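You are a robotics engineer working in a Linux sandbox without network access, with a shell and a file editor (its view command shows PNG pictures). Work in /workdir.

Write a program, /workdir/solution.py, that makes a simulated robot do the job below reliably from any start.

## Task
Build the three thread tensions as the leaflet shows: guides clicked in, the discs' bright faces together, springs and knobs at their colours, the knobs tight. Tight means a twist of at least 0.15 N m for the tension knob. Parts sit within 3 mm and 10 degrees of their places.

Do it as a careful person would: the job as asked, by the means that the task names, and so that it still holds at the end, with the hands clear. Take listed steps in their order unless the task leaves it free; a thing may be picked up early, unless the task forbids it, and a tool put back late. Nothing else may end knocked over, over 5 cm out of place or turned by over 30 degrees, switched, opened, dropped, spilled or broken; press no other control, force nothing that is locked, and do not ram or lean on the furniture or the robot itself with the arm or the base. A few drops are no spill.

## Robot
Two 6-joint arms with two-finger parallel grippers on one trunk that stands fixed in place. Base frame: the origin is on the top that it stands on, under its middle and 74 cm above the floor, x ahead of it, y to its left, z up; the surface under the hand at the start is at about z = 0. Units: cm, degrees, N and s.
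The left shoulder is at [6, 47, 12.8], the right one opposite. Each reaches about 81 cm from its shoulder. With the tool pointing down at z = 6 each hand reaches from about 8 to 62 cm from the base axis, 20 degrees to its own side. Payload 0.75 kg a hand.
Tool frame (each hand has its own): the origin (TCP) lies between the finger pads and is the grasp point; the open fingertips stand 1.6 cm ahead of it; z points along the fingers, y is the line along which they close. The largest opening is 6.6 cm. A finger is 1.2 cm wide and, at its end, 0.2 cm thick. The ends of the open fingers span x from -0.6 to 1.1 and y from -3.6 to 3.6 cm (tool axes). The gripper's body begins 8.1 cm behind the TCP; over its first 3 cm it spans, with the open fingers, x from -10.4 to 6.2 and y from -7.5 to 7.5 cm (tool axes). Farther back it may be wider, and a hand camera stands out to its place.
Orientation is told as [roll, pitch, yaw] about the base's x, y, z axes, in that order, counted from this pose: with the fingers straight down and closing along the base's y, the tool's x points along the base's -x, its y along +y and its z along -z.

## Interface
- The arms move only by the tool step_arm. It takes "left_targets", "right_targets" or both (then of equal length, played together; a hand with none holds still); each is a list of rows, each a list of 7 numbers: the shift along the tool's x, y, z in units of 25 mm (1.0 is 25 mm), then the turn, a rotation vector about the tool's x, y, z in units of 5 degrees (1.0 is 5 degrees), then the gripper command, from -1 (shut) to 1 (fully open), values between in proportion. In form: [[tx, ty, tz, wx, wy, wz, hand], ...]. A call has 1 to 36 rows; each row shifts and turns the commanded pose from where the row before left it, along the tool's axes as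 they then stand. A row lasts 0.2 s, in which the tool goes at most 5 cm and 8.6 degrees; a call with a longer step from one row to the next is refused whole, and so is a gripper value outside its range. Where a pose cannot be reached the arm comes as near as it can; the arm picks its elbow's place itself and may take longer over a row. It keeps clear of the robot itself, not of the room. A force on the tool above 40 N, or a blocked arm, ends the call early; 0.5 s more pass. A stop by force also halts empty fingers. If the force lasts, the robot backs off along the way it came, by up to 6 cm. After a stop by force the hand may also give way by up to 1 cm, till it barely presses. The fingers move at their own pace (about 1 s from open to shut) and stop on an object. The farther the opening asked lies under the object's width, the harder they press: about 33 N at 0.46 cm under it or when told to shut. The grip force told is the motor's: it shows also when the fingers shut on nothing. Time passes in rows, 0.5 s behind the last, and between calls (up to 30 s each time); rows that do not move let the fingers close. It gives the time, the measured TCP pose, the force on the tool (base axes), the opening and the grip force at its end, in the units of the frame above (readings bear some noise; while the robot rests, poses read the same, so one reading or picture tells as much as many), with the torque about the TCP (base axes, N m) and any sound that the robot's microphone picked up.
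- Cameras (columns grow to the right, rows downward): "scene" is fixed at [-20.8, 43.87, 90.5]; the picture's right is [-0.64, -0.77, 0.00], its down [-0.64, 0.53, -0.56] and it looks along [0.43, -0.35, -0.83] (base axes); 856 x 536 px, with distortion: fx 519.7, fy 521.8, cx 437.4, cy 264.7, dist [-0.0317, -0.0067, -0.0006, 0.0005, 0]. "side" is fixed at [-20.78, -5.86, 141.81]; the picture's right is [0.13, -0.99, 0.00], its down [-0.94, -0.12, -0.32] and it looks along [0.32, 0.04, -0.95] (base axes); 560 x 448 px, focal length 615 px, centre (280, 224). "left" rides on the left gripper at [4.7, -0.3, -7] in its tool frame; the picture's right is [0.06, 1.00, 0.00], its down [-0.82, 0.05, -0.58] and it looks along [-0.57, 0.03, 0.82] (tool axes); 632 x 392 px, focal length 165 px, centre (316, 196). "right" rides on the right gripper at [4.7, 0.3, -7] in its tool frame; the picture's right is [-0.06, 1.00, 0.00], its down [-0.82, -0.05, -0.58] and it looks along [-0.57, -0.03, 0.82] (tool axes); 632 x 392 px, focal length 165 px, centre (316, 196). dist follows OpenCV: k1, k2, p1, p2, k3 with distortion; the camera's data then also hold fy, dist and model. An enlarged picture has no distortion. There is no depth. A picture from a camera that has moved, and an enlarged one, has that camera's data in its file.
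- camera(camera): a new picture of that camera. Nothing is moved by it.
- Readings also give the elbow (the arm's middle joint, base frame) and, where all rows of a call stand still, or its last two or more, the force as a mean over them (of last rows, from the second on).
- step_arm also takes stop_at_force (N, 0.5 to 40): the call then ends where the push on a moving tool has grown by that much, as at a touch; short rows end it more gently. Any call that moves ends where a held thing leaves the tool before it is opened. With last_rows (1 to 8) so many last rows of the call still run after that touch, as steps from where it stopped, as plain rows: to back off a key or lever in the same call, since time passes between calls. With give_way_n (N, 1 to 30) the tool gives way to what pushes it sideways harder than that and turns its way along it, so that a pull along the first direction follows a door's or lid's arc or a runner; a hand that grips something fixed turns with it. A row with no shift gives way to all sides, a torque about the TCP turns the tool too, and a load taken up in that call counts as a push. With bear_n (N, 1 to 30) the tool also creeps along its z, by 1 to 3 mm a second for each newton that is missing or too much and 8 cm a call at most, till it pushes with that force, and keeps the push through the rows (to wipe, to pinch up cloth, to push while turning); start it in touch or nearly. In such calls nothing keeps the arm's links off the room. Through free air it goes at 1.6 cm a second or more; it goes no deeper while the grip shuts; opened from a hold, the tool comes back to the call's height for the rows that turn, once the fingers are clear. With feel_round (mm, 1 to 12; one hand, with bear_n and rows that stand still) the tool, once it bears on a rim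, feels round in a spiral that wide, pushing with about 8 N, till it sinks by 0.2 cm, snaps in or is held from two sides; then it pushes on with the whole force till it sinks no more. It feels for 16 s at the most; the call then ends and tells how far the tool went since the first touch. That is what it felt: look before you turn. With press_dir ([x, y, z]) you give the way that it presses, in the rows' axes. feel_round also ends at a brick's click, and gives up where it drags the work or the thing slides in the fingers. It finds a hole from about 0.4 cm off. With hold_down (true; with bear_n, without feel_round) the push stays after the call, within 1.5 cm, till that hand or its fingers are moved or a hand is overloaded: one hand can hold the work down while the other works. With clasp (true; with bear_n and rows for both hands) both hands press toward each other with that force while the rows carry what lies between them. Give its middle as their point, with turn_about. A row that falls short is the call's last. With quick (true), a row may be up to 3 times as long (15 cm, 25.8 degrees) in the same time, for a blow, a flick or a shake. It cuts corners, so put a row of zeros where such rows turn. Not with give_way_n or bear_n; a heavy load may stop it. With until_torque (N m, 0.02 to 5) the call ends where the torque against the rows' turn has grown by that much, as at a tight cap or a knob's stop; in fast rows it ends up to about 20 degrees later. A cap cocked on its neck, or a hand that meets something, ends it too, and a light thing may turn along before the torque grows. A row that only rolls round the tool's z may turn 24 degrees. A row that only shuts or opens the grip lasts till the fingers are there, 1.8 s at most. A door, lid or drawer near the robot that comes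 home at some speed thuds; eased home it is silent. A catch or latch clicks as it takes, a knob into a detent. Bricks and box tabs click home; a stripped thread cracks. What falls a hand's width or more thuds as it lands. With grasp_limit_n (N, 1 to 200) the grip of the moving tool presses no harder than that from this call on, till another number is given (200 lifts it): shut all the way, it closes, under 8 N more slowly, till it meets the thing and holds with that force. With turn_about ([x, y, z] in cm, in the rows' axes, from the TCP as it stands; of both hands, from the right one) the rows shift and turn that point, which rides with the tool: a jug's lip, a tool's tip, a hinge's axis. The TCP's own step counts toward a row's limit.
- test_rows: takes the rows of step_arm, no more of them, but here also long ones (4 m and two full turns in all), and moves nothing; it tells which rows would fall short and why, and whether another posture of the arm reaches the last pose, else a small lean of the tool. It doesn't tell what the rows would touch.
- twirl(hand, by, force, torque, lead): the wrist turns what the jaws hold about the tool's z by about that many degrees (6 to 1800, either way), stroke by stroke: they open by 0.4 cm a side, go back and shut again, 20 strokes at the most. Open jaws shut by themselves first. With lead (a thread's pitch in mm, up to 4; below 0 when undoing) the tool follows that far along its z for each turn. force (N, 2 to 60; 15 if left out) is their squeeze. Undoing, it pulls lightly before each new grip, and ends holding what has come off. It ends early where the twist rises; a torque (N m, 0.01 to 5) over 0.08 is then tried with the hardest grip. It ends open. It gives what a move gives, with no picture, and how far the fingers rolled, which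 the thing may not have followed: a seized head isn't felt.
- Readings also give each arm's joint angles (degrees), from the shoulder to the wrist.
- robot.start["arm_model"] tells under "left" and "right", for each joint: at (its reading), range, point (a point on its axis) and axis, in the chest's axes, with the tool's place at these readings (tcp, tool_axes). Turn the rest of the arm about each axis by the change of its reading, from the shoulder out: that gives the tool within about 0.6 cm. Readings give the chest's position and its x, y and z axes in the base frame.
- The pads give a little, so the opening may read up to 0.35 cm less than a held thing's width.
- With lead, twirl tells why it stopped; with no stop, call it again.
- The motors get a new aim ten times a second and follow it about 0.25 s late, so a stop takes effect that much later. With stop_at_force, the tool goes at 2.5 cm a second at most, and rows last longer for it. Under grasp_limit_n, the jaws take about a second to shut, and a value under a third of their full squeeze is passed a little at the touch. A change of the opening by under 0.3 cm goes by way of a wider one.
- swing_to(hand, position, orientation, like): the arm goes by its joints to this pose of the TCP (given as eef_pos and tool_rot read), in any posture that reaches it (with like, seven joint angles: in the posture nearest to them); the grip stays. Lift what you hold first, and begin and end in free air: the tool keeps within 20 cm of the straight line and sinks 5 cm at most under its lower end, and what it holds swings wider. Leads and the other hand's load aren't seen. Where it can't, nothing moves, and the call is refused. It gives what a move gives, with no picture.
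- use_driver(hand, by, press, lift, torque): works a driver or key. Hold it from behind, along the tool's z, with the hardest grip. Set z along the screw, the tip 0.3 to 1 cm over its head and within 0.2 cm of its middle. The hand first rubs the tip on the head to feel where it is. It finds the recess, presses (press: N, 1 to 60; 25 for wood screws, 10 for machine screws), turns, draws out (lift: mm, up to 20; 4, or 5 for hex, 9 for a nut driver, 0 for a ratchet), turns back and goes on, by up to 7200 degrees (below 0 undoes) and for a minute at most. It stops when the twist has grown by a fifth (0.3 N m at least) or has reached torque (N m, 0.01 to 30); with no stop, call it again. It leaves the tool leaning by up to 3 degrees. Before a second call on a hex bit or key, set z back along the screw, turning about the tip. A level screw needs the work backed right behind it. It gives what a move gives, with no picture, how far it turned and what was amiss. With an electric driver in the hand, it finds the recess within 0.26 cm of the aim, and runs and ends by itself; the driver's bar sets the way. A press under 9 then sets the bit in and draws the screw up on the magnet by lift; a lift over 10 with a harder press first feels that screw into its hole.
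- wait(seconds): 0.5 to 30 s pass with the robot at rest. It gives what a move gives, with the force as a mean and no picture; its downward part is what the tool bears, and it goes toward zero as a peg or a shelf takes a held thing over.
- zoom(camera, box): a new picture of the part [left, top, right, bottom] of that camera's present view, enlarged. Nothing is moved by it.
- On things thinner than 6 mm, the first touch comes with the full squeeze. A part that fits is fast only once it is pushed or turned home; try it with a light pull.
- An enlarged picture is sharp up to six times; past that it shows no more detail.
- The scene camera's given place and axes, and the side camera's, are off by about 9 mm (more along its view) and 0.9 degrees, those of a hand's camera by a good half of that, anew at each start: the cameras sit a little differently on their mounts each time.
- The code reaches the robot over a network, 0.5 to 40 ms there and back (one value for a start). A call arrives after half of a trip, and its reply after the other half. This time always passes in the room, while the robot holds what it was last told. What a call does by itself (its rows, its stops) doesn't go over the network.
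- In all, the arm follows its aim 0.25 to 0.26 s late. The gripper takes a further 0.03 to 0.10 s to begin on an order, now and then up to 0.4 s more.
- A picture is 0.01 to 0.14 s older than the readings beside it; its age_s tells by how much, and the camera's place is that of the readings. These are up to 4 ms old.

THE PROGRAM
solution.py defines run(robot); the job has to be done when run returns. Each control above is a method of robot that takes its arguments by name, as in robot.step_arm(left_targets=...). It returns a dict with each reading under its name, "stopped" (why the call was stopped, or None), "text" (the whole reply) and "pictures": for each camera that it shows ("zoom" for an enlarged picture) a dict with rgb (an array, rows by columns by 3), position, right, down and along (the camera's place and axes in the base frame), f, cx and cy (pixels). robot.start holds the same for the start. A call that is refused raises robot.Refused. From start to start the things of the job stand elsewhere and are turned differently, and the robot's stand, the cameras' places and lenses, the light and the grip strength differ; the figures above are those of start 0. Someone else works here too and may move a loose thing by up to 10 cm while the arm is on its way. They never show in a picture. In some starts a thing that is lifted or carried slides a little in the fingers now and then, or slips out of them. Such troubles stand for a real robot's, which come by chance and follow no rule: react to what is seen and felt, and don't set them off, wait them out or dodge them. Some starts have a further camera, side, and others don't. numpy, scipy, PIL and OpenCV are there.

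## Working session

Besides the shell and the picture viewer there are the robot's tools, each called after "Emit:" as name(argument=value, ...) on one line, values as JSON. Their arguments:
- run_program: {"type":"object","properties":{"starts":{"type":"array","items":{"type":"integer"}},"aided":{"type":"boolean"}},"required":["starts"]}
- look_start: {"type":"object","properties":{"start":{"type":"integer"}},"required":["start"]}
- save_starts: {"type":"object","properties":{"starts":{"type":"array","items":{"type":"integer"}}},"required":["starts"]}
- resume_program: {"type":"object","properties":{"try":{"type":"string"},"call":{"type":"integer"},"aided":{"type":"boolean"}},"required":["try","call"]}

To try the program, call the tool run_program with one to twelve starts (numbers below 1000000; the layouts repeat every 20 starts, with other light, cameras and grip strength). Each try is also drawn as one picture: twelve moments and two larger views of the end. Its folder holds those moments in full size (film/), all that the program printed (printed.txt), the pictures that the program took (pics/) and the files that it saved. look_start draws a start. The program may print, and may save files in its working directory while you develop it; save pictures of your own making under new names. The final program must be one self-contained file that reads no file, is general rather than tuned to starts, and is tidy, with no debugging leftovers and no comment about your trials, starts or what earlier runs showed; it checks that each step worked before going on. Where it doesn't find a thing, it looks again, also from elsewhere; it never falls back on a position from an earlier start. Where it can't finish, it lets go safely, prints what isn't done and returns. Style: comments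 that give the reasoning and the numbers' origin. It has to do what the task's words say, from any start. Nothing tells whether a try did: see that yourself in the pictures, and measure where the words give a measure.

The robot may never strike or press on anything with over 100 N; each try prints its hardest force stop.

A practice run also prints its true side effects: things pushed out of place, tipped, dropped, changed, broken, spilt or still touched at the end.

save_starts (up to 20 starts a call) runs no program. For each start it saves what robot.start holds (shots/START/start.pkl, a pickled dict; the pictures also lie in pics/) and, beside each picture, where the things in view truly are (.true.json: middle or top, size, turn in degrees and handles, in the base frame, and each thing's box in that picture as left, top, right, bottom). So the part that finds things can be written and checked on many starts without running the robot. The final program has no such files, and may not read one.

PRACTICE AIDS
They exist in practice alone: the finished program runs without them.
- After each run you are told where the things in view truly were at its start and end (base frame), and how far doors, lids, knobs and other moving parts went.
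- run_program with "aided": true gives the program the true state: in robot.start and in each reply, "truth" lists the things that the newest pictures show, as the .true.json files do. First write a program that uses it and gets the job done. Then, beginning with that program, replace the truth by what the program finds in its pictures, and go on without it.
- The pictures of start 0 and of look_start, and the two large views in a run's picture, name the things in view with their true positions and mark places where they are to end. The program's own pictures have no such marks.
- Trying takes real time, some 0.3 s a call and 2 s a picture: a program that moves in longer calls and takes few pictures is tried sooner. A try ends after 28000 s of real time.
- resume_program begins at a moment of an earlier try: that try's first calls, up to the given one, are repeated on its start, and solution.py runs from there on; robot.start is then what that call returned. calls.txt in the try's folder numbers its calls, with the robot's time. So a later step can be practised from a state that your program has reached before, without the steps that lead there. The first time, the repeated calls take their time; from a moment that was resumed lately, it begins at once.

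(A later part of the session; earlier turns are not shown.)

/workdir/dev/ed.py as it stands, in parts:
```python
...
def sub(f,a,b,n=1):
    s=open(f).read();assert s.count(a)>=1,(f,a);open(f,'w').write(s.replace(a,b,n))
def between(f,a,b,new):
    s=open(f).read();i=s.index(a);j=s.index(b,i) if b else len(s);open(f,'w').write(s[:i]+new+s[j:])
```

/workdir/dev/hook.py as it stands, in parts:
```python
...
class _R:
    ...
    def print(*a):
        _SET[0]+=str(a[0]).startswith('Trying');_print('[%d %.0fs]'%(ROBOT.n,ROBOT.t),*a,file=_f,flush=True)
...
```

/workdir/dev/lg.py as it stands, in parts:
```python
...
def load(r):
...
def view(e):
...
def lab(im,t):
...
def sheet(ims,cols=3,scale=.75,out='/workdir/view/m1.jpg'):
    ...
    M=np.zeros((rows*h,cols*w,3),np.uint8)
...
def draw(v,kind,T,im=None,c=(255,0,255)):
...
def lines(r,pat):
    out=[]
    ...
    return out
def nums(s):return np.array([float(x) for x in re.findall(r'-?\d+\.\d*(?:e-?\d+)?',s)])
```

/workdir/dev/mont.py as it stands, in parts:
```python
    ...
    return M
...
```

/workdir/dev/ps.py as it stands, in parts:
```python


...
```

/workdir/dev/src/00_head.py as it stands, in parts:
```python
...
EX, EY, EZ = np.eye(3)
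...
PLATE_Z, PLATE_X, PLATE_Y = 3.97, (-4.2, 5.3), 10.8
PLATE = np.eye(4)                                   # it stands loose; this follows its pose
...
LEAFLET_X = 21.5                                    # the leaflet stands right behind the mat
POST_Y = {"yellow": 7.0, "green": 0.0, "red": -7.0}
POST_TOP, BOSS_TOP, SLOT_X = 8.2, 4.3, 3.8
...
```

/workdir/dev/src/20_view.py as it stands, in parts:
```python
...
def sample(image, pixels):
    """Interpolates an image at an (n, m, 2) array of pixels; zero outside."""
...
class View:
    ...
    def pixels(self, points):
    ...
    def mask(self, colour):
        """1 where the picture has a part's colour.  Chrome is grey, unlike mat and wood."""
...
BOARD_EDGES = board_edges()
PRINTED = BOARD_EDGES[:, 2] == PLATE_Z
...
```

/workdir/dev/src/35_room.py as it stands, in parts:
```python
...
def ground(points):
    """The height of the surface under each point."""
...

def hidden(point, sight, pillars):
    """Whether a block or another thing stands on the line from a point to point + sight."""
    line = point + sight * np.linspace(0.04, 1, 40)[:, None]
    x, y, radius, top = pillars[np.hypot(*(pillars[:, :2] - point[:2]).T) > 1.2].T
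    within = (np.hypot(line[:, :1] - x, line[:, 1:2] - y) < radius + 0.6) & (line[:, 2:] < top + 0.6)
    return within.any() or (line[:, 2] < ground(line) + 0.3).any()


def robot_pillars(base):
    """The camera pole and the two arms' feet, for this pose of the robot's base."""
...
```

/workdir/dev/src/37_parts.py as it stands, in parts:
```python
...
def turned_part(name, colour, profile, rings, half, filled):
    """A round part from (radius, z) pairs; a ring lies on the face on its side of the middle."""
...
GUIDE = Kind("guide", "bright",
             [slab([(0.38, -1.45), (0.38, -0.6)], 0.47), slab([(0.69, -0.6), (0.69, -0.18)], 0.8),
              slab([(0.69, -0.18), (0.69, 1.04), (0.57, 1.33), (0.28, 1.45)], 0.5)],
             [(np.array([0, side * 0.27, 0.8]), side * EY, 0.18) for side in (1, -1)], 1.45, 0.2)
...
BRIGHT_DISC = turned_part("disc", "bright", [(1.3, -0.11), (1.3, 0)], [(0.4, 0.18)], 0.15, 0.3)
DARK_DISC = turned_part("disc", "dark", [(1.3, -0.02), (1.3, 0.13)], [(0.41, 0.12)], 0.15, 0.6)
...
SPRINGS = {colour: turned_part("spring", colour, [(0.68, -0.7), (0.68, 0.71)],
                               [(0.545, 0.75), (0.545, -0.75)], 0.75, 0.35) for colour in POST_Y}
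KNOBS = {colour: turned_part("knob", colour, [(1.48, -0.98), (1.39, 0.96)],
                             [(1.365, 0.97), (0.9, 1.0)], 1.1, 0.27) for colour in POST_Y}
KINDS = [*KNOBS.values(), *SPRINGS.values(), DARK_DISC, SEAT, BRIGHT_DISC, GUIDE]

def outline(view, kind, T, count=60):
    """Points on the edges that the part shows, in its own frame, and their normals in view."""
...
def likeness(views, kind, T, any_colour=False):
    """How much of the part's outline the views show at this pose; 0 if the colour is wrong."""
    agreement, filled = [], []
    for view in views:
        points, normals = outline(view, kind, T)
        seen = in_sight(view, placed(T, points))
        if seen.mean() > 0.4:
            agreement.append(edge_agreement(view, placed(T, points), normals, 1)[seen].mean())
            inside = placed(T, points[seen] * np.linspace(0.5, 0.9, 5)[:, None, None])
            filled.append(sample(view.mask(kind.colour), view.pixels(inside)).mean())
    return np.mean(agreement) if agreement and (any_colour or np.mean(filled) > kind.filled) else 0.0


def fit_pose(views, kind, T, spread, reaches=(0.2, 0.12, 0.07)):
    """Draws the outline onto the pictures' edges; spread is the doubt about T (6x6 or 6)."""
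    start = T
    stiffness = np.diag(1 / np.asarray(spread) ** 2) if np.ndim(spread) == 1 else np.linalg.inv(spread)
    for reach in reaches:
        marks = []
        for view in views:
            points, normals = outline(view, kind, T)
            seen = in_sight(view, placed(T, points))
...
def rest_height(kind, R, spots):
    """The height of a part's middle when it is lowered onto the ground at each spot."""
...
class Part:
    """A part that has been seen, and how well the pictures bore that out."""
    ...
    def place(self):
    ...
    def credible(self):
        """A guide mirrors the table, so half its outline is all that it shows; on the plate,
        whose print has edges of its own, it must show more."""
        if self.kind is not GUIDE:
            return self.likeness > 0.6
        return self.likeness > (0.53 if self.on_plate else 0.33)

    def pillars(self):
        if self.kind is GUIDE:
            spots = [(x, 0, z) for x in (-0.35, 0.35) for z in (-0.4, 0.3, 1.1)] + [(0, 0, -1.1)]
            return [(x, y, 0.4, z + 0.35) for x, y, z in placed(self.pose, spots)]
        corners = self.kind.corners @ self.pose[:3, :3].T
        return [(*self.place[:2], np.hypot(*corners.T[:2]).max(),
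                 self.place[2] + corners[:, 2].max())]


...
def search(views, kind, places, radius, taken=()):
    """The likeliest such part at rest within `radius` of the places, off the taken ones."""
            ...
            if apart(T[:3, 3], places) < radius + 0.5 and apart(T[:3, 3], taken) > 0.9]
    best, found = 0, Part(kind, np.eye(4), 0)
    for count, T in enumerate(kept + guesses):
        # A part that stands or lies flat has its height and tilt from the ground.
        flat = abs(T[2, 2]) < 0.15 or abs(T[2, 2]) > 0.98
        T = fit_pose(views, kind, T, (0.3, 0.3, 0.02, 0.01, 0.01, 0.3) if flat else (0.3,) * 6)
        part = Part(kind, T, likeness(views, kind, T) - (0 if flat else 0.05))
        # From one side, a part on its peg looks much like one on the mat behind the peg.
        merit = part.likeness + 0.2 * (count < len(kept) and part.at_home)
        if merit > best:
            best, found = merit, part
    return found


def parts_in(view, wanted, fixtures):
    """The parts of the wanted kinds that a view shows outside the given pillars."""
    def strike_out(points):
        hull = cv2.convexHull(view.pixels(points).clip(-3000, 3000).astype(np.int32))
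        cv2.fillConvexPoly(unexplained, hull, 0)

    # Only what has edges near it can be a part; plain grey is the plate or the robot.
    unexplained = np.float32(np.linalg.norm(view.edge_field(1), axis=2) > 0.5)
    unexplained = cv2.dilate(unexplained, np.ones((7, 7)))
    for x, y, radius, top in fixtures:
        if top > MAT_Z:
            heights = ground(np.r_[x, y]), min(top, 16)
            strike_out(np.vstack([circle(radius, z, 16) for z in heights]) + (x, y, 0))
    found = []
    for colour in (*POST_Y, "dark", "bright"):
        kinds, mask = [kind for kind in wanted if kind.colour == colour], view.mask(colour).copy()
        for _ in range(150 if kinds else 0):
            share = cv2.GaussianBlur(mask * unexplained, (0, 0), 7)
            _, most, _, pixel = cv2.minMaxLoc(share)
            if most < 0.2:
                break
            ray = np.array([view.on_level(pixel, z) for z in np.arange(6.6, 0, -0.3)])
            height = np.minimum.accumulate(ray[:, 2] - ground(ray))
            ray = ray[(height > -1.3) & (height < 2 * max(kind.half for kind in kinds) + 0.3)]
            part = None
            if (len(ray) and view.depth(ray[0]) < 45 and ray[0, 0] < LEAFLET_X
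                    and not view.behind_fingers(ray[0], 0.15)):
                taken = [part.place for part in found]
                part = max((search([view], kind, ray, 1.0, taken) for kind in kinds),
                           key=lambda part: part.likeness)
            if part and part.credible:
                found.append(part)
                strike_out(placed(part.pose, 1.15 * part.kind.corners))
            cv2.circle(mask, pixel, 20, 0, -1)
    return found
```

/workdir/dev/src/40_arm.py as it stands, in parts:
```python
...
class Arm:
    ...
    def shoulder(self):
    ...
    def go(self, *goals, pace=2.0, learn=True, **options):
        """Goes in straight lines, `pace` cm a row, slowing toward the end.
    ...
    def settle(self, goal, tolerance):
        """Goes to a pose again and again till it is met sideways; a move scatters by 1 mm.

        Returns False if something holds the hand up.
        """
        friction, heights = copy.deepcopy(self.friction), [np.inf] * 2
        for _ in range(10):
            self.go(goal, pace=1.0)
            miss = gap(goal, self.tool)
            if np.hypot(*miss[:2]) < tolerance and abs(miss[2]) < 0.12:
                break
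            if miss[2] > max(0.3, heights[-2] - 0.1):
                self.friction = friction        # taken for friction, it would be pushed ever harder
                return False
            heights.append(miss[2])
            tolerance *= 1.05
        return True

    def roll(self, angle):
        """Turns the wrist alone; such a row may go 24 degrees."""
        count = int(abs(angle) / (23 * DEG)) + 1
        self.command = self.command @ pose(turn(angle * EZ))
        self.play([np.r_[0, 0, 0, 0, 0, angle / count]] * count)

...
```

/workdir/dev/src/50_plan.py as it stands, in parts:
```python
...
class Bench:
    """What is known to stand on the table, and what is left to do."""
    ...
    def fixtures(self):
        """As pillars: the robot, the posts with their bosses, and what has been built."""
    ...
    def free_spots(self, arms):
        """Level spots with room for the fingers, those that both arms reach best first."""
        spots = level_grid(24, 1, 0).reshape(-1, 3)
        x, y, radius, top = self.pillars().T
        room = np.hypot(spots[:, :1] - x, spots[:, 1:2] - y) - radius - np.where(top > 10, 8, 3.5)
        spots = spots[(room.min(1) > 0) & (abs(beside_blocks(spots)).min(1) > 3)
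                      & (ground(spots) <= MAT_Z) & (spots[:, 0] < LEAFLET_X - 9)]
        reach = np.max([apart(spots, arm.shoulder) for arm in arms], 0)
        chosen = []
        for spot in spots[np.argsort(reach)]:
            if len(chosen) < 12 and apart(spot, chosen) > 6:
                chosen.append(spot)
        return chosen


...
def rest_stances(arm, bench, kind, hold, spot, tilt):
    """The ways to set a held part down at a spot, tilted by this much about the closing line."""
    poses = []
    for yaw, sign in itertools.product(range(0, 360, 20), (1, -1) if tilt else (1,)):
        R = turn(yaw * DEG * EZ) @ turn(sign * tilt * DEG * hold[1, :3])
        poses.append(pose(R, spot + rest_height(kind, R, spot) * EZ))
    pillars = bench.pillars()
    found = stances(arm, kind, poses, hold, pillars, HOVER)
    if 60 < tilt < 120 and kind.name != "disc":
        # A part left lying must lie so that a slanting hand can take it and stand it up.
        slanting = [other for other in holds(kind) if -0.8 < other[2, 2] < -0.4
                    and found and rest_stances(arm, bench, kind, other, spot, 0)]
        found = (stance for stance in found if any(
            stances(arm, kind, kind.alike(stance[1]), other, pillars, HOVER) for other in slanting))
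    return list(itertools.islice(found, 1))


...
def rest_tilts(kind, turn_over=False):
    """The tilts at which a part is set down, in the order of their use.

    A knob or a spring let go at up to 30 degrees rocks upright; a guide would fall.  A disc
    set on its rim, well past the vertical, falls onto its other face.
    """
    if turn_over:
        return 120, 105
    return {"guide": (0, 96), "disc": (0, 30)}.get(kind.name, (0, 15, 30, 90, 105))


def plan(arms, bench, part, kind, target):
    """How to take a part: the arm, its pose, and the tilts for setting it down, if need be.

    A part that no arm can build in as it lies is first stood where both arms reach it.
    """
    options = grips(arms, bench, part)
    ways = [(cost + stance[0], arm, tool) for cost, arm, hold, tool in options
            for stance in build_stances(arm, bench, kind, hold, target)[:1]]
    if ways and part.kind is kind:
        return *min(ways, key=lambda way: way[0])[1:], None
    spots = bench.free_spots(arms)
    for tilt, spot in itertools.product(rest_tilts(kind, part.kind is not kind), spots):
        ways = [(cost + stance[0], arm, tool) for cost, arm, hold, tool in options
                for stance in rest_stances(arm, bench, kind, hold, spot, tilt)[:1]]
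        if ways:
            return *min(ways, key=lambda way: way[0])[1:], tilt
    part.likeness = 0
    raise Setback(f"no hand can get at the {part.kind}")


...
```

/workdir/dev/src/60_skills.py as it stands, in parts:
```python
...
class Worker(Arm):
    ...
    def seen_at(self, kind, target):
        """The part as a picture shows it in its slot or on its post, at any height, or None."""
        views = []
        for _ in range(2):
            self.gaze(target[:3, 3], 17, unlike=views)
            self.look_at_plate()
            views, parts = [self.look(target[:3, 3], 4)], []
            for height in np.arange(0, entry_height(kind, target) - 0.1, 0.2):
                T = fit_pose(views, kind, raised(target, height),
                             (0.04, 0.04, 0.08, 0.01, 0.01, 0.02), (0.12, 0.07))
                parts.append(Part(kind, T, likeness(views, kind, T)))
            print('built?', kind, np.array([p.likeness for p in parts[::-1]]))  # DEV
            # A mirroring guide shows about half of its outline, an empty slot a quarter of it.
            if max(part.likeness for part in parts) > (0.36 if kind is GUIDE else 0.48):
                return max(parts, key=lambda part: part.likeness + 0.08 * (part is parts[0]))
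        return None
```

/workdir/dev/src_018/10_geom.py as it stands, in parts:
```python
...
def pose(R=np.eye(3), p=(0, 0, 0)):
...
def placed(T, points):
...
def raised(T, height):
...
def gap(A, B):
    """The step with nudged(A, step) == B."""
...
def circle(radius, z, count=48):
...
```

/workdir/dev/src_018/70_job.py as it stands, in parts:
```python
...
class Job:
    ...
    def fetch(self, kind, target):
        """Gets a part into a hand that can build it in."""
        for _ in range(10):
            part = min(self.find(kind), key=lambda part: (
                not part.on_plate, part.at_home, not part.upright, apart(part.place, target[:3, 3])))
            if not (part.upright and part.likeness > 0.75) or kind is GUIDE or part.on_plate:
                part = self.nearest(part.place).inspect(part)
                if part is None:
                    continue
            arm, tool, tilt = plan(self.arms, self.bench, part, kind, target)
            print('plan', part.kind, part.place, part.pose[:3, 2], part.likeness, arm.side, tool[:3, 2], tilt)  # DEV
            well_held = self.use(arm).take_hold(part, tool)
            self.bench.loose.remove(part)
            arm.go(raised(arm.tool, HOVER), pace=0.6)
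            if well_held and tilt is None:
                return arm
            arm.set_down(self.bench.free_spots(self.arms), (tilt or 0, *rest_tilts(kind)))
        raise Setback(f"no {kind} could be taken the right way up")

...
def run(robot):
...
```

View /workdir/view/m1.jpg

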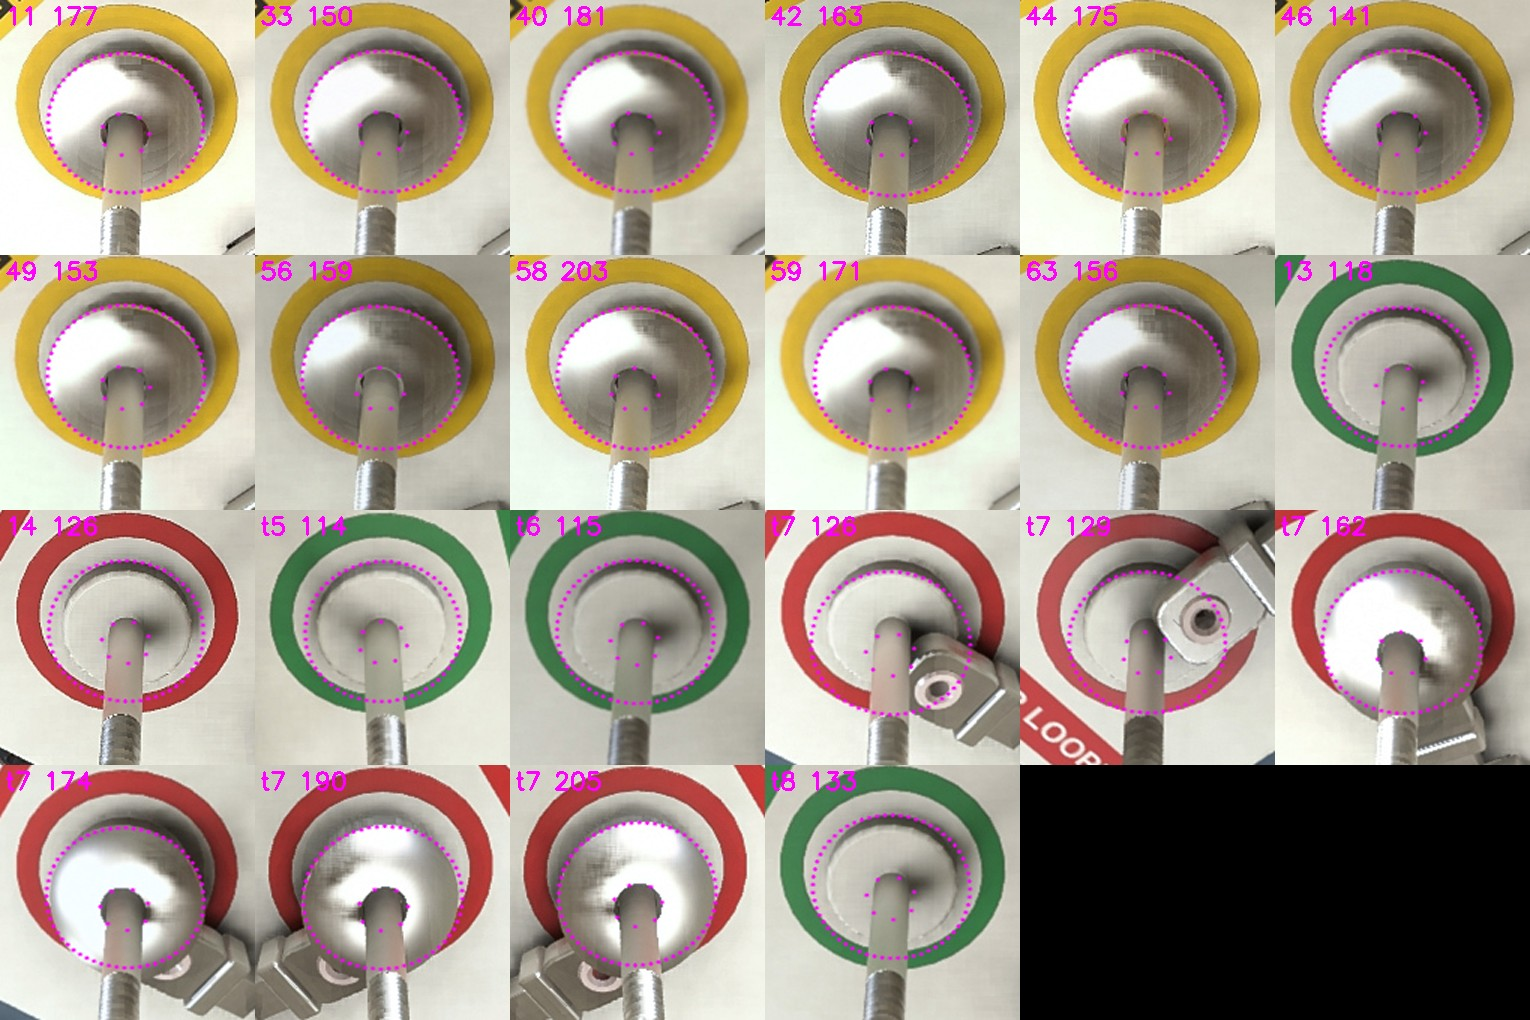

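```bash
cd /workdir/dev; cat > /tmp/a.py <<'EOF'
import sys;sys.path.insert(0,'/workdir/dev')
from lg import *
import collections
D=collections.defaultdict(list)
for r in sorted(glob.glob('/workdir/runs/013*')):
    for n,l in lines(r.split('/')[-1],r'^built\?'):D[' '.join(l.split()[1:3])].append(nums(l)[-2:].max())
for k in D:print(k,np.sort(D[k])[:5])
L=load('020_start8')
V=[view(L[n]) for n in (158,161)]
p=search(V,DARK_DISC,[np.array([1.17,3.54,4.12])],1.5);print(p.place,p.likeness)
T=pose(p=(1.17,3.55,4.12))
for v in V:
    pts=outline(v,DARK_DISC,T)[0];ins=placed(T,pts*np.linspace(.5,.9,5)[:,None,None]);print(likeness([v],DARK_DISC,T,True),sample(v.mask('dark'),v.pixels(ins)).mean(),np.median(sample(v.rgb,v.pixels(ins)),axis=(0,1)))
ims=[lab(draw(v,DARK_DISC,T),v.n) for v in V]
L=load('020_start6')
K=KNOBS['green']
for n in (643,645,647):
    v=view(L[n]);K.filled=0;p=search([v],K,[np.array([3.1,-17,2.4])],1.5);T=p.pose
    pts=outline(v,K,T)[0];ins=placed(T,pts*np.linspace(.5,.9,5)[:,None,None])
    share=cv2.GaussianBlur(v.mask('green'),(0,0),7);px=v.pixels(T[:3,3]).astype(int)
    print(n,p.place,T[:3,2],p.likeness,sample(v.mask('green'),v.pixels(ins)).mean(),share[max(0,px[1]-50):px[1]+50,px[0]-50:px[0]+50].max())
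    ims.append(lab(draw(v,K,T),n))
K=SPRINGS['green']
for n in (234,236,238):
    v=view(L[n]);K.filled=0;p=search([v],K,[np.array([1.78,-1.5,4.6])],.5);T=p.pose
    pts=outline(v,K,T)[0];ins=placed(T,pts*np.linspace(.5,.9,5)[:,None,None])
    print(n,p.place,T[:3,2],p.likeness,sample(v.mask('green'),v.pixels(ins)).mean())
ims.append(lab(draw(v,K,T),n))
sheet(ims,3,.8)
EOF
python3 /tmp/a.py
```

```text
bright guide [0.07 0.07 0.09 0.15 0.15]
bright disc [0.68 0.68 0.7  0.7  0.72]
dark disc [0.   0.   0.   0.76 0.77]
dark seat [0.04 0.12 0.13 0.14 0.15]
yellow spring [0.59 0.71 0.71 0.72 0.73]
green spring [0.67 0.68 0.69 0.69 0.7 ]
red spring [0.63 0.64 0.65 0.66 0.68]
yellow knob [-0.    0.07  0.65  0.68  0.68]
green knob [0.67 0.69 0.72 0.73 0.78]
red knob [0.   0.   0.69 0.75 0.77]
[0. 0. 0.] 0
0.9474197820736858 0.91421115 [36.88 37.42 39.7 ]
0.9204132780690051 0.12142024 [86.16 89.21 97.98]
643 [  3.08 -16.95   2.4 ] [ 0.  0. -1.] 0.8333931493927307 0.0051464844 0.19309694
645 [  3.11 -17.02   2.4 ] [-0. -0. -1.] 0.7846895202184696 0.20413412 0.508436
647 [  3.06 -16.96   2.4 ] [-0.  0. -1.] 0.7765793129440267 0.04125651 0.24554588
234 [ 1.66 -1.44  4.65] [ 0.87 -0.49 -0.  ] 0.4160692279268317 0.6728809
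236 [ 1.77 -1.47  4.65] [-0.81  0.58 -0.  ] 0.4799635241332814 0.3465289
238 [ 2.03 -1.69  4.65] [-0.75  0.66  0.  ] 0.37558088269191103 0.41743165
```

View /workdir/view/m1.jpg

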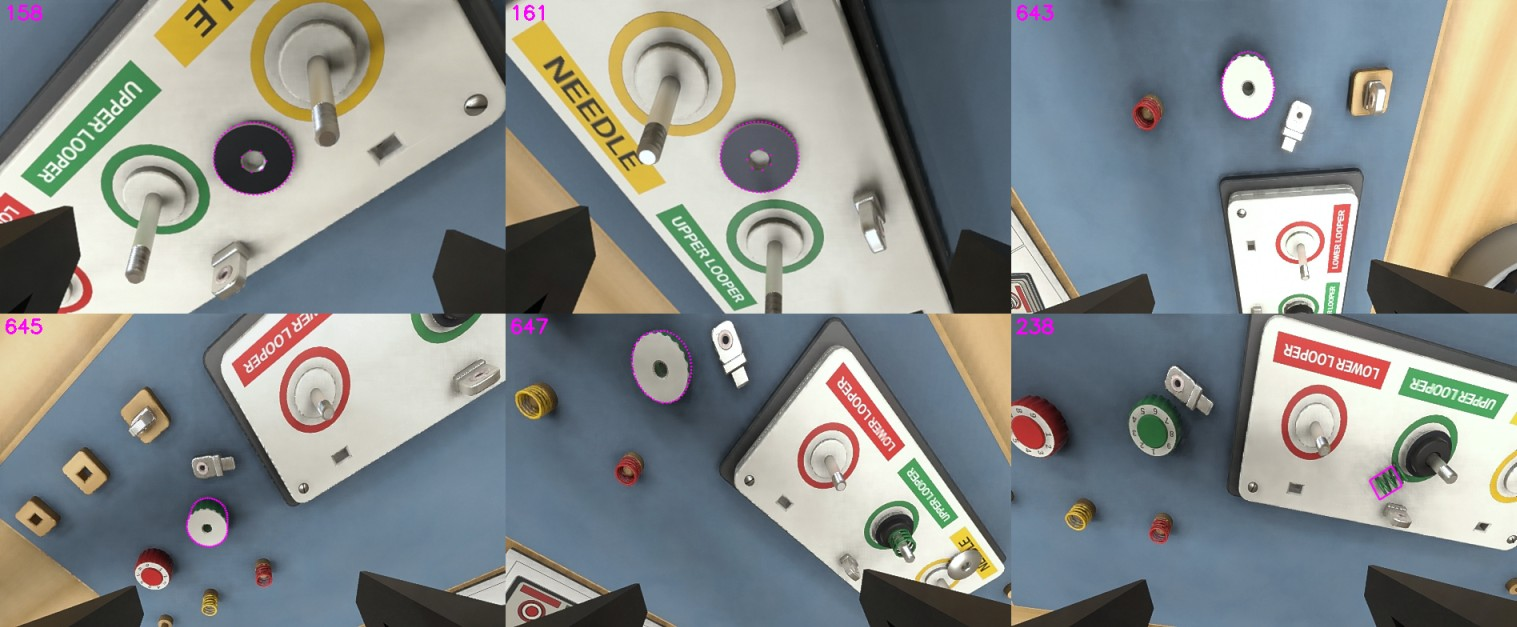

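```bash
cd /workdir; ls runs | tail -4; diff -rq dev/src dev/src_018; grep -n "BOSS\b\|def look_at_plate\|def note_plate\|def side_step" dev/src/*.py; cat dev/t_surv.py | head -40
```

```text
020_start5
020_start6
020_start7
020_start8
Files dev/src/00_head.py and dev/src_018/00_head.py differ
Files dev/src/20_view.py and dev/src_018/20_view.py differ
Files dev/src/35_room.py and dev/src_018/35_room.py differ
Files dev/src/37_parts.py and dev/src_018/37_parts.py differ
Files dev/src/40_arm.py and dev/src_018/40_arm.py differ
Files dev/src/50_plan.py and dev/src_018/50_plan.py differ
Files dev/src/60_skills.py and dev/src_018/60_skills.py differ
dev/src/50_plan.py:30:    def note_plate(self, T):
dev/src/60_skills.py:138:    def look_at_plate(self):
dev/src/60_skills.py:177:    def side_step(self, tool, opening):
from lg import *
from multiprocessing import Pool
import time
def f(r):
    L=load(r);out=['== '+r]
    plans=lines(r,'^plan bright guide');true=[(n,nums(l)[:3]) for n,l in plans]
    last=max([n for n,_ in plans]+[0]) if len(plans)>2 else 210
    for n,e in L.items():
        if n<=last and e['name']=='zoom' and abs(e['P']['f']/165-2.5)<.2:
            v=view(e);b=Bench();b.robot=robot_pillars(e['base']);t=time.process_time()
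            P=parts_in(v,[*b.robot,*b.fixtures])
            row='%d (%.0fs) n=%d '%(n,time.process_time()-t,len(P))
            for p in P:
                if p.kind is GUIDE and v.shows(p.place,20) and p.place[0]<LEAFLET_X:
                    ok=any(apart(p.place,q)<1.3 for m,q in true)
                    row+=' %s%.2f'%('T' if ok else 'F',p.likeness)+('' if ok else '(%.1f %.1f %s%s)'%(*p.place[:2],'u' if p.upright else 'l','P'*int(p.on_plate)))
                elif p.kind is not GUIDE and p.kind.name!='knob' and not p.at_home and v.shows(p.place,20):row+=' [%s %s %.2f]'%(p.kind,p.place.round(1),p.likeness)
            for m,q in true:
                if m>n and v.shows(q,30) and not v.behind_fingers(q,.6) and apart(q,[p.place for p in P if p.kind is GUIDE])>1.3:row+=' MISS(%.1f %.1f)'%tuple(q[:2])
            out.append(row)
    return '\n'.join(out)
cv2.setNumThreads(1)
for o in Pool(6).map(f,sys.argv[1:]):print(o)
```

```bash
cd /workdir; cp -r dev/src dev/src_020; cat > /tmp/e5.py <<'EOF'
import sys;sys.path.insert(0,'/workdir/dev')
from ed import *
sub('37_parts.py','''    return np.mean(agreement) if agreement and (any_colour or np.mean(filled) > kind.filled) else 0.0
''','''    if not agreement:
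        return 0.0
    # A dark face may have a grey sheen from one side, and a knob's underside is white.
    filled = {BRIGHT_DISC: min, GUIDE: np.mean}.get(kind, max)(filled)
    upturned = kind.name == "knob" and T[2, 2] < -0.9
    if not any_colour and filled < kind.filled / (3 if upturned else 1):
        return 0.0
    # Seen from the side, a spring has gaps in its outline.
    return np.mean(agreement) + 0.18 * (kind.name == "spring" and abs(T[2, 2]) < 0.3)
''')
sub('37_parts.py','''[(1.365, 0.97), (0.9, 1.0)], 1.1, 0.27) for colour in POST_Y}
''','''[(1.365, 0.97), (0.9, 1.0), (1.42, -1.0), (0.28, -1.05)], 1.1, 0.27)
         for colour in POST_Y}
BOSS = turned_part("boss", "bright", [(1.1, PLATE_Z), (1.1, BOSS_TOP)], [], 0, 0)
''')
sub('37_parts.py','''    def strike_out(points):
        hull = cv2.convexHull(view.pixels(points).clip(-3000, 3000).astype(np.int32))
        cv2.fillConvexPoly(unexplained, hull, 0)
''','''    def strike_out(image, points):
        hull = cv2.convexHull(view.pixels(points).clip(-3000, 3000).astype(np.int32))
        cv2.fillConvexPoly(image, hull, 0)
        cv2.polylines(image, [hull], True, 0, 5)
''')
sub('37_parts.py','strike_out(np.vstack([circle(radius, z, 16) for z in heights]) + (x, y, 0))','strike_out(unexplained, np.vstack([circle(radius, z, 16) for z in heights]) + (x, y, 0))')
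sub('37_parts.py','strike_out(placed(part.pose, 1.15 * part.kind.corners))','strike_out(unexplained, placed(part.pose, 1.05 * part.kind.corners))')
sub('37_parts.py','''        for _ in range(150 if kinds else 0):
''','''        if colour in POST_Y:        # its ring and its label on the plate
            printed = PRINTED & (abs(BOARD_EDGES[:, 1] - POST_Y[colour]) < 3.5)
            for piece in (BOARD_EDGES[:, 0] > -2, BOARD_EDGES[:, 0] < -2):
                strike_out(mask, placed(PLATE, BOARD_EDGES[printed & piece, :3]))
        for _ in range(150 if kinds else 0):
''')
sub('37_parts.py','''            if part and part.credible:
''','''            if part and part.credible and not behind_blocks(part.place, view.eye - part.place, -0.3):
''')
sub('35_room.py','''def hidden(point, sight, pillars):
    """Whether a block or another thing stands on the line from a point to point + sight."""
''','''def behind_blocks(point, sight, margin):
    """Whether a block stands on the line from a point to point + sight."""
    line = point + sight * np.linspace(0.04, 0.5, 40)[:, None]
    return (line[:, 2] < ground(line) + margin).any()


def hidden(point, sight, pillars):
    """As behind_blocks, for all things."""
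''')
sub('35_room.py','within.any() or (line[:, 2] < ground(line) + 0.3).any()','within.any() or behind_blocks(point, sight, 0.3)')
sub('60_skills.py','''            # A mirroring guide shows about half of its outline, an empty slot a quarter of it.
            if max(part.likeness for part in parts) > (0.36 if kind is GUIDE else 0.48):
''','''            # A mirroring guide shows about half of its outline, an empty place a quarter of it.
            least = 0.36
            if kind is BRIGHT_DISC:         # it must fit clearly better than the bare boss does
                T = fit_pose(views, BOSS, raised(target, -target[2, 3]),
                             (0.04, 0.04, 0.01, 1e-3, 1e-3, 1e-3), (0.07,))
                least = max(0.48, 0.13 + likeness(views, BOSS, T))
            if max(part.likeness for part in parts) > least:
''')
sub('50_plan.py','''(spots[:, 0] < LEAFLET_X - 9)]''','''(spots[:, 0] < LEAFLET_X - 9)
                      & (spots[:, 0] > arms[0].shoulder[0] - 3)]''')
sub('50_plan.py','''        poses.append(pose(R, spot + rest_height(kind, R, spot) * EZ))
''','''        # To turn a disc over, the hand leans so far that it needs some room under it.
        poses.append(pose(R, spot + (rest_height(kind, R, spot) + 1.2 * (tilt > 105)) * EZ))
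''')
sub('50_plan.py','return 120, 105','return 120, 110')
sub('50_plan.py','''    for tilt, spot in itertools.product(rest_tilts(kind, part.kind is not kind), spots):
''','''    turn_over = part.kind is not kind and not part.on_plate     # the posts leave no room for that
    for tilt, spot in itertools.product(rest_tilts(kind, turn_over), spots):
''')
sub('70_job.py','''            if not (part.upright and part.likeness > 0.75) or kind is GUIDE or part.on_plate:
''','''            as_kept = part.at_home or (kind.name == "knob" and part.upright and not part.on_plate)
            if kind is GUIDE or not as_kept or part.likeness < 0.75:
''')
between('40_arm.py','        friction, heights =','    def roll(','''        friction, misses = copy.deepcopy(self.friction), [np.inf] * 2
        for _ in range(10):
            self.go(goal, pace=1.0)
            miss = gap(goal, self.tool)[:3]
            if np.hypot(*miss[:2]) < tolerance and abs(miss[2]) < 0.12:
                break
            misses.append(np.linalg.norm(miss))
            if min(misses[-2:]) > max(0.35, misses[-3] - 0.1):
                self.friction = friction        # taken for friction, it would be pushed ever harder
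                return False
            tolerance *= 1.05
        return True

''')
sub('40_arm.py','Returns False if something holds the hand up.','Returns False if something holds the hand back.')
EOF
python3 /tmp/e5.py; bash dev/build.sh ps.py; cd dev; cat > /tmp/a.py <<'EOF'
import sys;sys.path.insert(0,'/workdir/dev')
from lg import *
# how often would the new settle rule have fired in earlier runs?
for r in sorted(glob.glob('/workdir/runs/013*')+glob.glob('/workdir/runs/020*')):
    L=load(r.split('/')[-1]);run=[];last=None
    for n,e in L.items():
        if 'want' in e and e['learn']:
            if last is None or np.linalg.norm(e['want'][:3,3]-last)>.02:run=[]
            last=e['want'][:3,3];run.append(np.linalg.norm(e['tool'][:3,3]-last))
            if len(run)>2 and min(run[-2:])>max(.27,run[-3]-.1):print(r[-11:],n,np.array(run))
        else:last=None
L=load('020_start6')
for n in (234,236,238,643,645,647):
    e=L[n];v=view(e);b=Bench();b.robot=robot_pillars(e['base'])
    b.built=[Part(k,T) for k,T,p in b.steps if p=='green'][:4]
    print(n,[(str(p.kind),p.place.round(1).tolist(),round(float(p.pose[2,2]),1),round(float(p.likeness),2)) for p in parts_in(v,KINDS[:9],b.fixtures())])
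EOF
python3 /tmp/a.py; cat t_plan.py
```

```text
013_start40 456 [0.2  0.23 0.23 0.5  0.38]
013_start42 106 [0.17 0.38 0.29]
013_start42 311 [0.22 0.34 0.33]
013_start42 335 [0.15 0.42 0.28]
013_start42 337 [0.15 0.42 0.28 0.43 0.28]
013_start42 431 [0.32 0.27 0.15 0.16 0.23 0.16 0.21 0.29 0.49]
013_start42 482 [0.14 0.37 0.37]
013_start42 483 [0.14 0.37 0.37 0.34]
013_start46 401 [0.38 0.32 0.29]
013_start49 363 [0.36 0.55 0.45]
013_start56 96 [0.59 0.25 0.27 0.29]
013_start58 248 [0.39 0.3  0.29]
013_start58 387 [0.3  0.48 0.3 ]
013_start58 479 [0.2  0.19 0.19 0.28 0.31]
013_start58 480 [0.2  0.19 0.19 0.28 0.31 0.28]
013_start59 61 [0.2  0.41 0.43]
/020_start7 240 [0.33 0.31 0.31]
/020_start7 241 [0.33 0.31 0.31 0.3 ]
/020_start7 242 [0.33 0.31 0.31 0.3  0.3 ]
/020_start7 243 [0.33 0.31 0.31 0.3  0.3  0.29]
/020_start7 244 [0.33 0.31 0.31 0.3  0.3  0.29 0.28]
234 [('bright disc', [-2.0, 7.2, 4.1], 1.0, 0.67)]
236 [('green knob', [2.4, -16.2, 2.4], 1.0, 0.84), ('green spring', [2.0, -1.6, 4.6], -0.0, 0.63), ('bright disc', [-1.9, 7.1, 4.1], 1.0, 0.79)]
238 [('yellow spring', [9.3, -21.8, 2.9], 1.0, 0.83), ('green knob', [2.4, -16.2, 2.4], 1.0, 0.87), ('green spring', [1.8, -1.5, 4.6], -0.0, 0.62), ('red spring', [4.4, -24.3, 2.0], -0.0, 0.93), ('red spring', [9.3, -16.0, 2.8], 1.0, 0.76), ('red knob', [3.9, -23.5, 2.4], 1.0, 0.88), ('dark seat', [4.1, -11.2, 3.6], 0.0, 0.61), ('bright disc', [-0.1, 5.9, 4.8], 0.9, 0.83)]
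643 [('red spring', [9.3, -16.0, 2.9], 1.0, 0.79)]
645 [('yellow spring', [9.3, -21.8, 2.8], 1.0, 0.77), ('green knob', [3.1, -17.0, 2.4], -1.0, 0.82), ('red knob', [3.9, -23.5, 2.4], 1.0, 0.9), ('red spring', [9.3, -16.0, 2.8], 1.0, 0.72)]
647 [('yellow spring', [9.3, -21.8, 2.8], 1.0, 0.88), ('red spring', [9.3, -16.0, 2.9], 1.0, 0.83), ('bright disc', [-2.0, 7.3, 4.1], 1.0, 0.68)]
from lg import *
import json,time
class Rb: pass
for s in map(int,sys.argv[1:]):
    th={}
    for f in glob.glob(f'/workdir/shots/{s}/pics/*.true.json'):
        d=json.load(open(f));d=d if isinstance(d,list) else d.get('things',d)
        for t in d: th[(t['name'],tuple(t['centre']))]=t
    sp=max([k[1] for k in th if k[0]=='tension spring'],key=lambda c:c[1]);o=np.array([sp[0]-9.3,sp[1]+16,0])
    r=Rb();r.start=pickle.load(open(f'/workdir/shots/{s}/start.pkl','rb'))
    J=Job(r);B=J.bench;rows=[0]
    def follow(self,path,learn=True,**k): self.q=path[-1];rows[0]+=len(path)+4;return True
    Worker.follow=follow
    for a in J.arms:
        q=a.chain.backward(a.chain.forward(np.array([.3,.2,1,.5,1.2,-2]))[0]);assert abs(q-[.3,.2,1,.5,1.2,-2]).max()<.01,q
        a.calibration.base=pose(p=-o);a.q=a.joints_for(a.down_at(24,47,26));a.parked=True
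    B.robot=robot_pillars(pose(p=-o))
    for k in(BRIGHT_DISC,DARK_DISC):B.loose+=[Part(k,T) for T in homes(k)[3*(k is DARK_DISC):][:3]]
    B.loose+=[Part(SEAT,T) for T in homes(SEAT)]+[Part(k,T) for k,T in zip([SPRINGS[c] for c in('red','yellow','green')],homes(SPRINGS['red']))]
    K=sorted([np.array(k[1])-o for k in th if k[0]=='tension knob'],key=lambda c:c[1])
    tilt=0 if min(abs(K[0][2]-1.1),abs(K[0][2]-2.4))<.1 else 90 if K[0][2]<1.55 else 35
    B.loose+=[Part(KNOBS['yellow'],pose(turn(tilt*DEG*EX),K[0])),Part(KNOBS['green'],pose(p=K[1])),Part(KNOBS['red'],pose(p=(2.3,-21.8,2.4)))]
    rng=np.random.default_rng(s)
    for k in th:
        if k[0]=='thread guide':
            p=np.array(k[1])-o;B.loose.append(Part(GUIDE,pose(turn(rng.uniform(0,6.3)*EZ)@turn((p[2]<1)*96*DEG*EX),p)))
    out=[];t0=time.time()
    for kind,target,post in [J.steps[0]]+J.steps[2:]:
        try:
            part=min([p for p in B.loose if p.kind is kind],key=lambda p:(not p.upright,apart(p.place,target[:3,3])));txt=kind.name[:2]+post[0]+':'
            for _ in range(4):
                arm,tool,tilt=plan(J.arms,B,part,kind,target);J.use(arm);arm.grip=arm.opening=width(kind,inverse(tool)@part.pose)+SPARE;arm.travel(raised(tool,3));B.loose.remove(part)
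                arm.held,arm.hold=kind,inverse(tool)@part.pose;arm.grip=0;arm.opening-=SPARE
                txt+='%s%.0f'%(arm.side[0].upper(),np.arccos(min(1,-tool[2,2]))/DEG)
                if tilt is None:break
                T,tool=next((T,t) for sp in B.free_spots(J.arms) for _,T,t in rest_stances(arm,B,kind,arm.hold,sp,tilt))
                arm.travel(raised(tool,2));arm.held=None;part=Part(kind,T if not 0<tilt<40 else pose(p=T[:3,3]));B.loose.append(part);txt+='>(%.0f,%.0f;%d)'%(*T[:2,3],tilt)
            arm.measure_hold=lambda:0
            if not arm.held:raise Setback("loop")
            m=arm.bring_over(target);arm.held=None;B.built.append(Part(kind,target))
            if kind.name=='knob':txt+='arc%.0f'%(arm.free_turn(arm.tool,1)/DEG)
            out.append(txt+'/%.0f'%(arm.q[2]/DEG))
        except Setback as e:out.append(txt+' !!'+str(e)+str(arm.q/DEG)+str(arm.held))
    print(s,o[:2],'%.0fs rows %d'%(time.time()-t0,rows[0]),' '.join(out),flush=True)
```

```bash
cd /workdir; cat > /tmp/e6.py <<'EOF'
import sys;sys.path.insert(0,'/workdir/dev')
from ed import *
between('37_parts.py','    if not any_colour and filled <','def fit_pose(','''    return np.mean(agreement) if any_colour or filled > kind.filled / (1 + 2 * upturned) else 0.0


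''')
between('37_parts.py','        """A guide mirrors the table','    def pillars(','''        """A guide mirrors the table, so half its outline is all that it shows; on the plate,
        whose print has edges of its own, it must show more.  A lying spring's outline has gaps."""
        if self.kind is GUIDE:
            return self.likeness > (0.53 if self.on_plate else 0.33)
        return self.likeness > (0.42 if self.kind.name == "spring" and not self.upright else 0.6)

''')
sub('37_parts.py','merit = part.likeness + 0.2 * (count < len(kept) and part.at_home)','merit = part.credible + part.likeness + 0.2 * (count < len(kept) and part.at_home)')
sub('37_parts.py','key=lambda part: part.likeness)','key=lambda part: part.credible + part.likeness)')
sub('37_parts.py','[], 0, 0)','[], 0, -1)')
between('40_arm.py','        friction, misses =','    def roll(','''        friction, misses = copy.deepcopy(self.friction), []
        for _ in range(10):
            self.go(goal, pace=1.0)
            miss = gap(goal, self.tool)[:3]
            if np.hypot(*miss[:2]) < tolerance and abs(miss[2]) < 0.12:
                break
            misses.append(miss)
            if len(misses) > 2 and np.ptp(misses[-3:], 0).max() < 0.1 and abs(miss).max() > 0.25:
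                self.friction = friction        # taken for friction, it would be pushed ever harder
                return False
            tolerance *= 1.05
        return True

''')
EOF
python3 /tmp/e6.py; cd dev; cat > /tmp/a.py <<'EOF'
import sys;sys.path.insert(0,'/workdir/dev')
from lg import *
for r in sorted(sum([glob.glob('/workdir/runs/%s*'%a) for a in('012','013','018','020')],[])):
    L=load(r.split('/')[-1]);run=[];last=None;said=False
    for n,e in L.items():
        if 'want' in e and e.get('learn'):
            if last is None or np.linalg.norm(e['want'][:3,3]-last)>.02:run=[];said=False
            last=e['want'][:3,3];run.append(e['tool'][:3,3]-last)
            if len(run)>2 and np.ptp(run[-3:],0).max()<.2 and abs(run[-1]).max()>.2 and not said:
                said=True;print(r[-11:],n,len(run),'%.2f'%np.ptp(run[-3:],0).max(),*run[-3:],e['r'][e['side']+'_ft_force'])
        elif e['name']!='swing_to':last=None
L=load('018_start11')
for n in range(153,164):print(n,L[n]['tool'][:3,3]-L[n]['want'][:3,3] if 'want' in L[n] else '',L[n]['r']['right_ft_force'])
EOF
python3 /tmp/a.py
```

```text
/012_start1 59 3 0.12 [-0.08  0.1  -0.41] [-0.03 -0.02 -0.39] [-0.14  0.01 -0.35] [-0.1, 0.4, -1.4]
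013_start40 391 3 0.10 [ 0.1   0.07 -0.31] [ 0.08 -0.02 -0.21] [ 0.05  0.07 -0.21] [3.9, 14.9, 0.5]
013_start40 454 3 0.15 [-0.11  0.01 -0.17] [-0.1  -0.04 -0.2 ] [ 0.04  0.07 -0.21] [2.2, -6.4, 0.1]
013_start42 311 3 0.14 [ 0.01 -0.08 -0.21] [-0.04  0.01 -0.34] [-0.08  0.02 -0.32] [2.8, -5.4, -0.8]
013_start42 336 4 0.14 [ 0.01  0.01 -0.42] [ 0.03  0.02 -0.28] [-0.04  0.06 -0.42] [-2.2, 5.5, -3.2]
013_start42 483 4 0.06 [ 0.04  0.12 -0.35] [ 0.01  0.08 -0.36] [-0.01  0.06 -0.34] [-1.4, -2.5, -1.9]
013_start46 232 5 0.18 [ 0.07 -0.06 -0.14] [ 0.07 -0.08 -0.16] [ 0.03  0.1  -0.25] [2.2, -7.0, -0.5]
013_start49 194 3 0.19 [ 0.01 -0.11 -0.19] [-0.   -0.04 -0.2 ] [-0.05  0.02 -0.38] [-0.5, 1.5, -2.6]
013_start49 564 4 0.19 [ 0.14  0.01 -0.15] [-0.    0.1  -0.14] [-0.01 -0.09 -0.32] [-0.3, 1.5, -1.6]
013_start56 96 4 0.14 [ 0.02  0.05 -0.24] [-0.   -0.08 -0.26] [-0.04  0.07 -0.28] [9.3, 14.3, 0.0]
013_start58 478 4 0.11 [ 0.04  0.06 -0.18] [-0.03  0.07 -0.17] [ 0.07  0.01 -0.27] [2.8, 6.9, -1.2]
013_start58 497 7 0.11 [ 0.07 -0.06  0.12] [0.04 0.02 0.14] [-0.01 -0.03  0.23] [-0.3, 0.0, 0.2]
013_start59 269 7 0.08 [-0.01 -0.07 -0.17] [-0.01 -0.06 -0.17] [ 0.06 -0.01 -0.2 ] [0.1, -2.2, -0.1]
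013_start63 256 4 0.13 [-0.09  0.02 -0.31] [ 0.04 -0.02 -0.22] [ 0.03  0.02 -0.21] [0.9, -2.3, -2.4]
018_start11 156 4 0.13 [-0.01  0.27  1.58] [-0.05  0.37  1.56] [-0.04  0.4   1.53] [-4.0, -11.9, 18.5]
018_start11 171 3 0.10 [-0.02 -0.41 -0.6 ] [-0.04 -0.31 -0.6 ] [-0.03 -0.34 -0.58] [0.6, 1.1, 1.7]
018_start25 66 3 0.16 [ 0.12  0.04 -0.08] [ 0.11 -0.03 -0.11] [-0.04  0.02 -0.21] [2.7, 4.9, -1.0]
018_start25 117 6 0.08 [0.15 0.18 0.04] [0.11 0.19 0.05] [0.07 0.2  0.1 ] [1.2, 1.9, -3.5]
018_start25 135 6 0.15 [-0.58  0.72  0.44] [-0.47  0.65  0.43] [-0.43  0.66  0.42] [0.0, -0.1, -0.8]
018_start45 114 4 0.01 [0.03 0.03 0.38] [0.03 0.03 0.37] [0.03 0.04 0.37] [0.3, -3.9, 0.6]
018_start45 158 3 0.01 [0.27 0.15 0.92] [0.26 0.15 0.92] [0.26 0.14 0.92] [1.0, -1.2, 1.7]
018_start45 203 3 0.19 [0.89 0.4  0.36] [0.99 0.32 0.25] [1.09 0.27 0.21] [-0.5, -0.1, 2.6]
018_start45 248 3 0.14 [0.7  0.21 0.67] [0.83 0.09 0.53] [0.83 0.09 0.53] [0.0, -1.6, 1.0]
018_start45 296 8 0.06 [0.12 0.14 0.13] [0.11 0.16 0.12] [0.12 0.2  0.08] [0.2, 1.8, -2.5]
018_start45 314 7 0.18 [-0.49  0.71  0.34] [-0.41  0.65  0.3 ] [-0.32  0.63  0.3 ] [2.9, 4.1, -2.6]
/018_start5 116 5 0.15 [0.24 0.2  0.16] [0.23 0.21 0.07] [0.24 0.22 0.01] [0.9, 1.1, 1.5]
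/018_start5 157 3 0.13 [0.33 0.28 0.32] [0.24 0.15 0.35] [0.24 0.15 0.35] [1.2, 1.9, -1.8]
/018_start5 203 3 0.03 [0.11 0.25 0.25] [0.1  0.23 0.22] [0.09 0.22 0.22] [2.1, 4.3, -1.2]
/018_start5 247 3 0.10 [0.09 0.25 0.16] [-0.01  0.27  0.17] [0.03 0.29 0.19] [0.4, 3.5, -1.5]
/018_start5 271 7 0.13 [-0.17  0.47  0.23] [-0.2   0.38  0.26] [-0.26  0.34  0.23] [-0.6, -0.4, 0.8]
/020_start6 201 4 0.12 [ 0.03  0.04 -0.22] [-0.06 -0.08 -0.23] [-0.02 -0.08 -0.21] [3.7, -8.6, 0.2]
/020_start7 240 3 0.04 [-0.31 -0.08  0.06] [-0.29 -0.11  0.05] [-0.28 -0.12  0.05] [-11.4, 11.0, 2.8]
/020_start8 349 4 0.13 [ 0.15  0.02 -0.34] [ 0.04  0.01 -0.24] [ 0.04  0.05 -0.22] [4.3, 9.0, -0.2]
153 [-0.03  0.07  1.61] [-0.4, -2.0, 12.1]
154 [-0.01  0.27  1.58] [0.0, 0.9, 18.1]
155 [-0.05  0.37  1.56] [-3.3, -10.3, 16.6]
156 [-0.04  0.4   1.53] [-4.0, -11.9, 18.5]
157 [-0.02  0.4   1.53] [-4.3, -12.8, 19.0]
158 [-0.02  0.42  1.53] [-1.8, -3.0, 28.9]
159 [-0.01  0.42  1.52] [-1.1, 0.2, 28.5]
160 [-0.01  0.42  1.52] [-4.7, -14.7, 22.8]
161 [-0.01  0.44  1.51] [-4.7, -12.8, 26.5]
162 [0.   0.45 1.51] [-2.2, -3.2, 30.8]
163  [-4.8, -15.4, -2.9]
```

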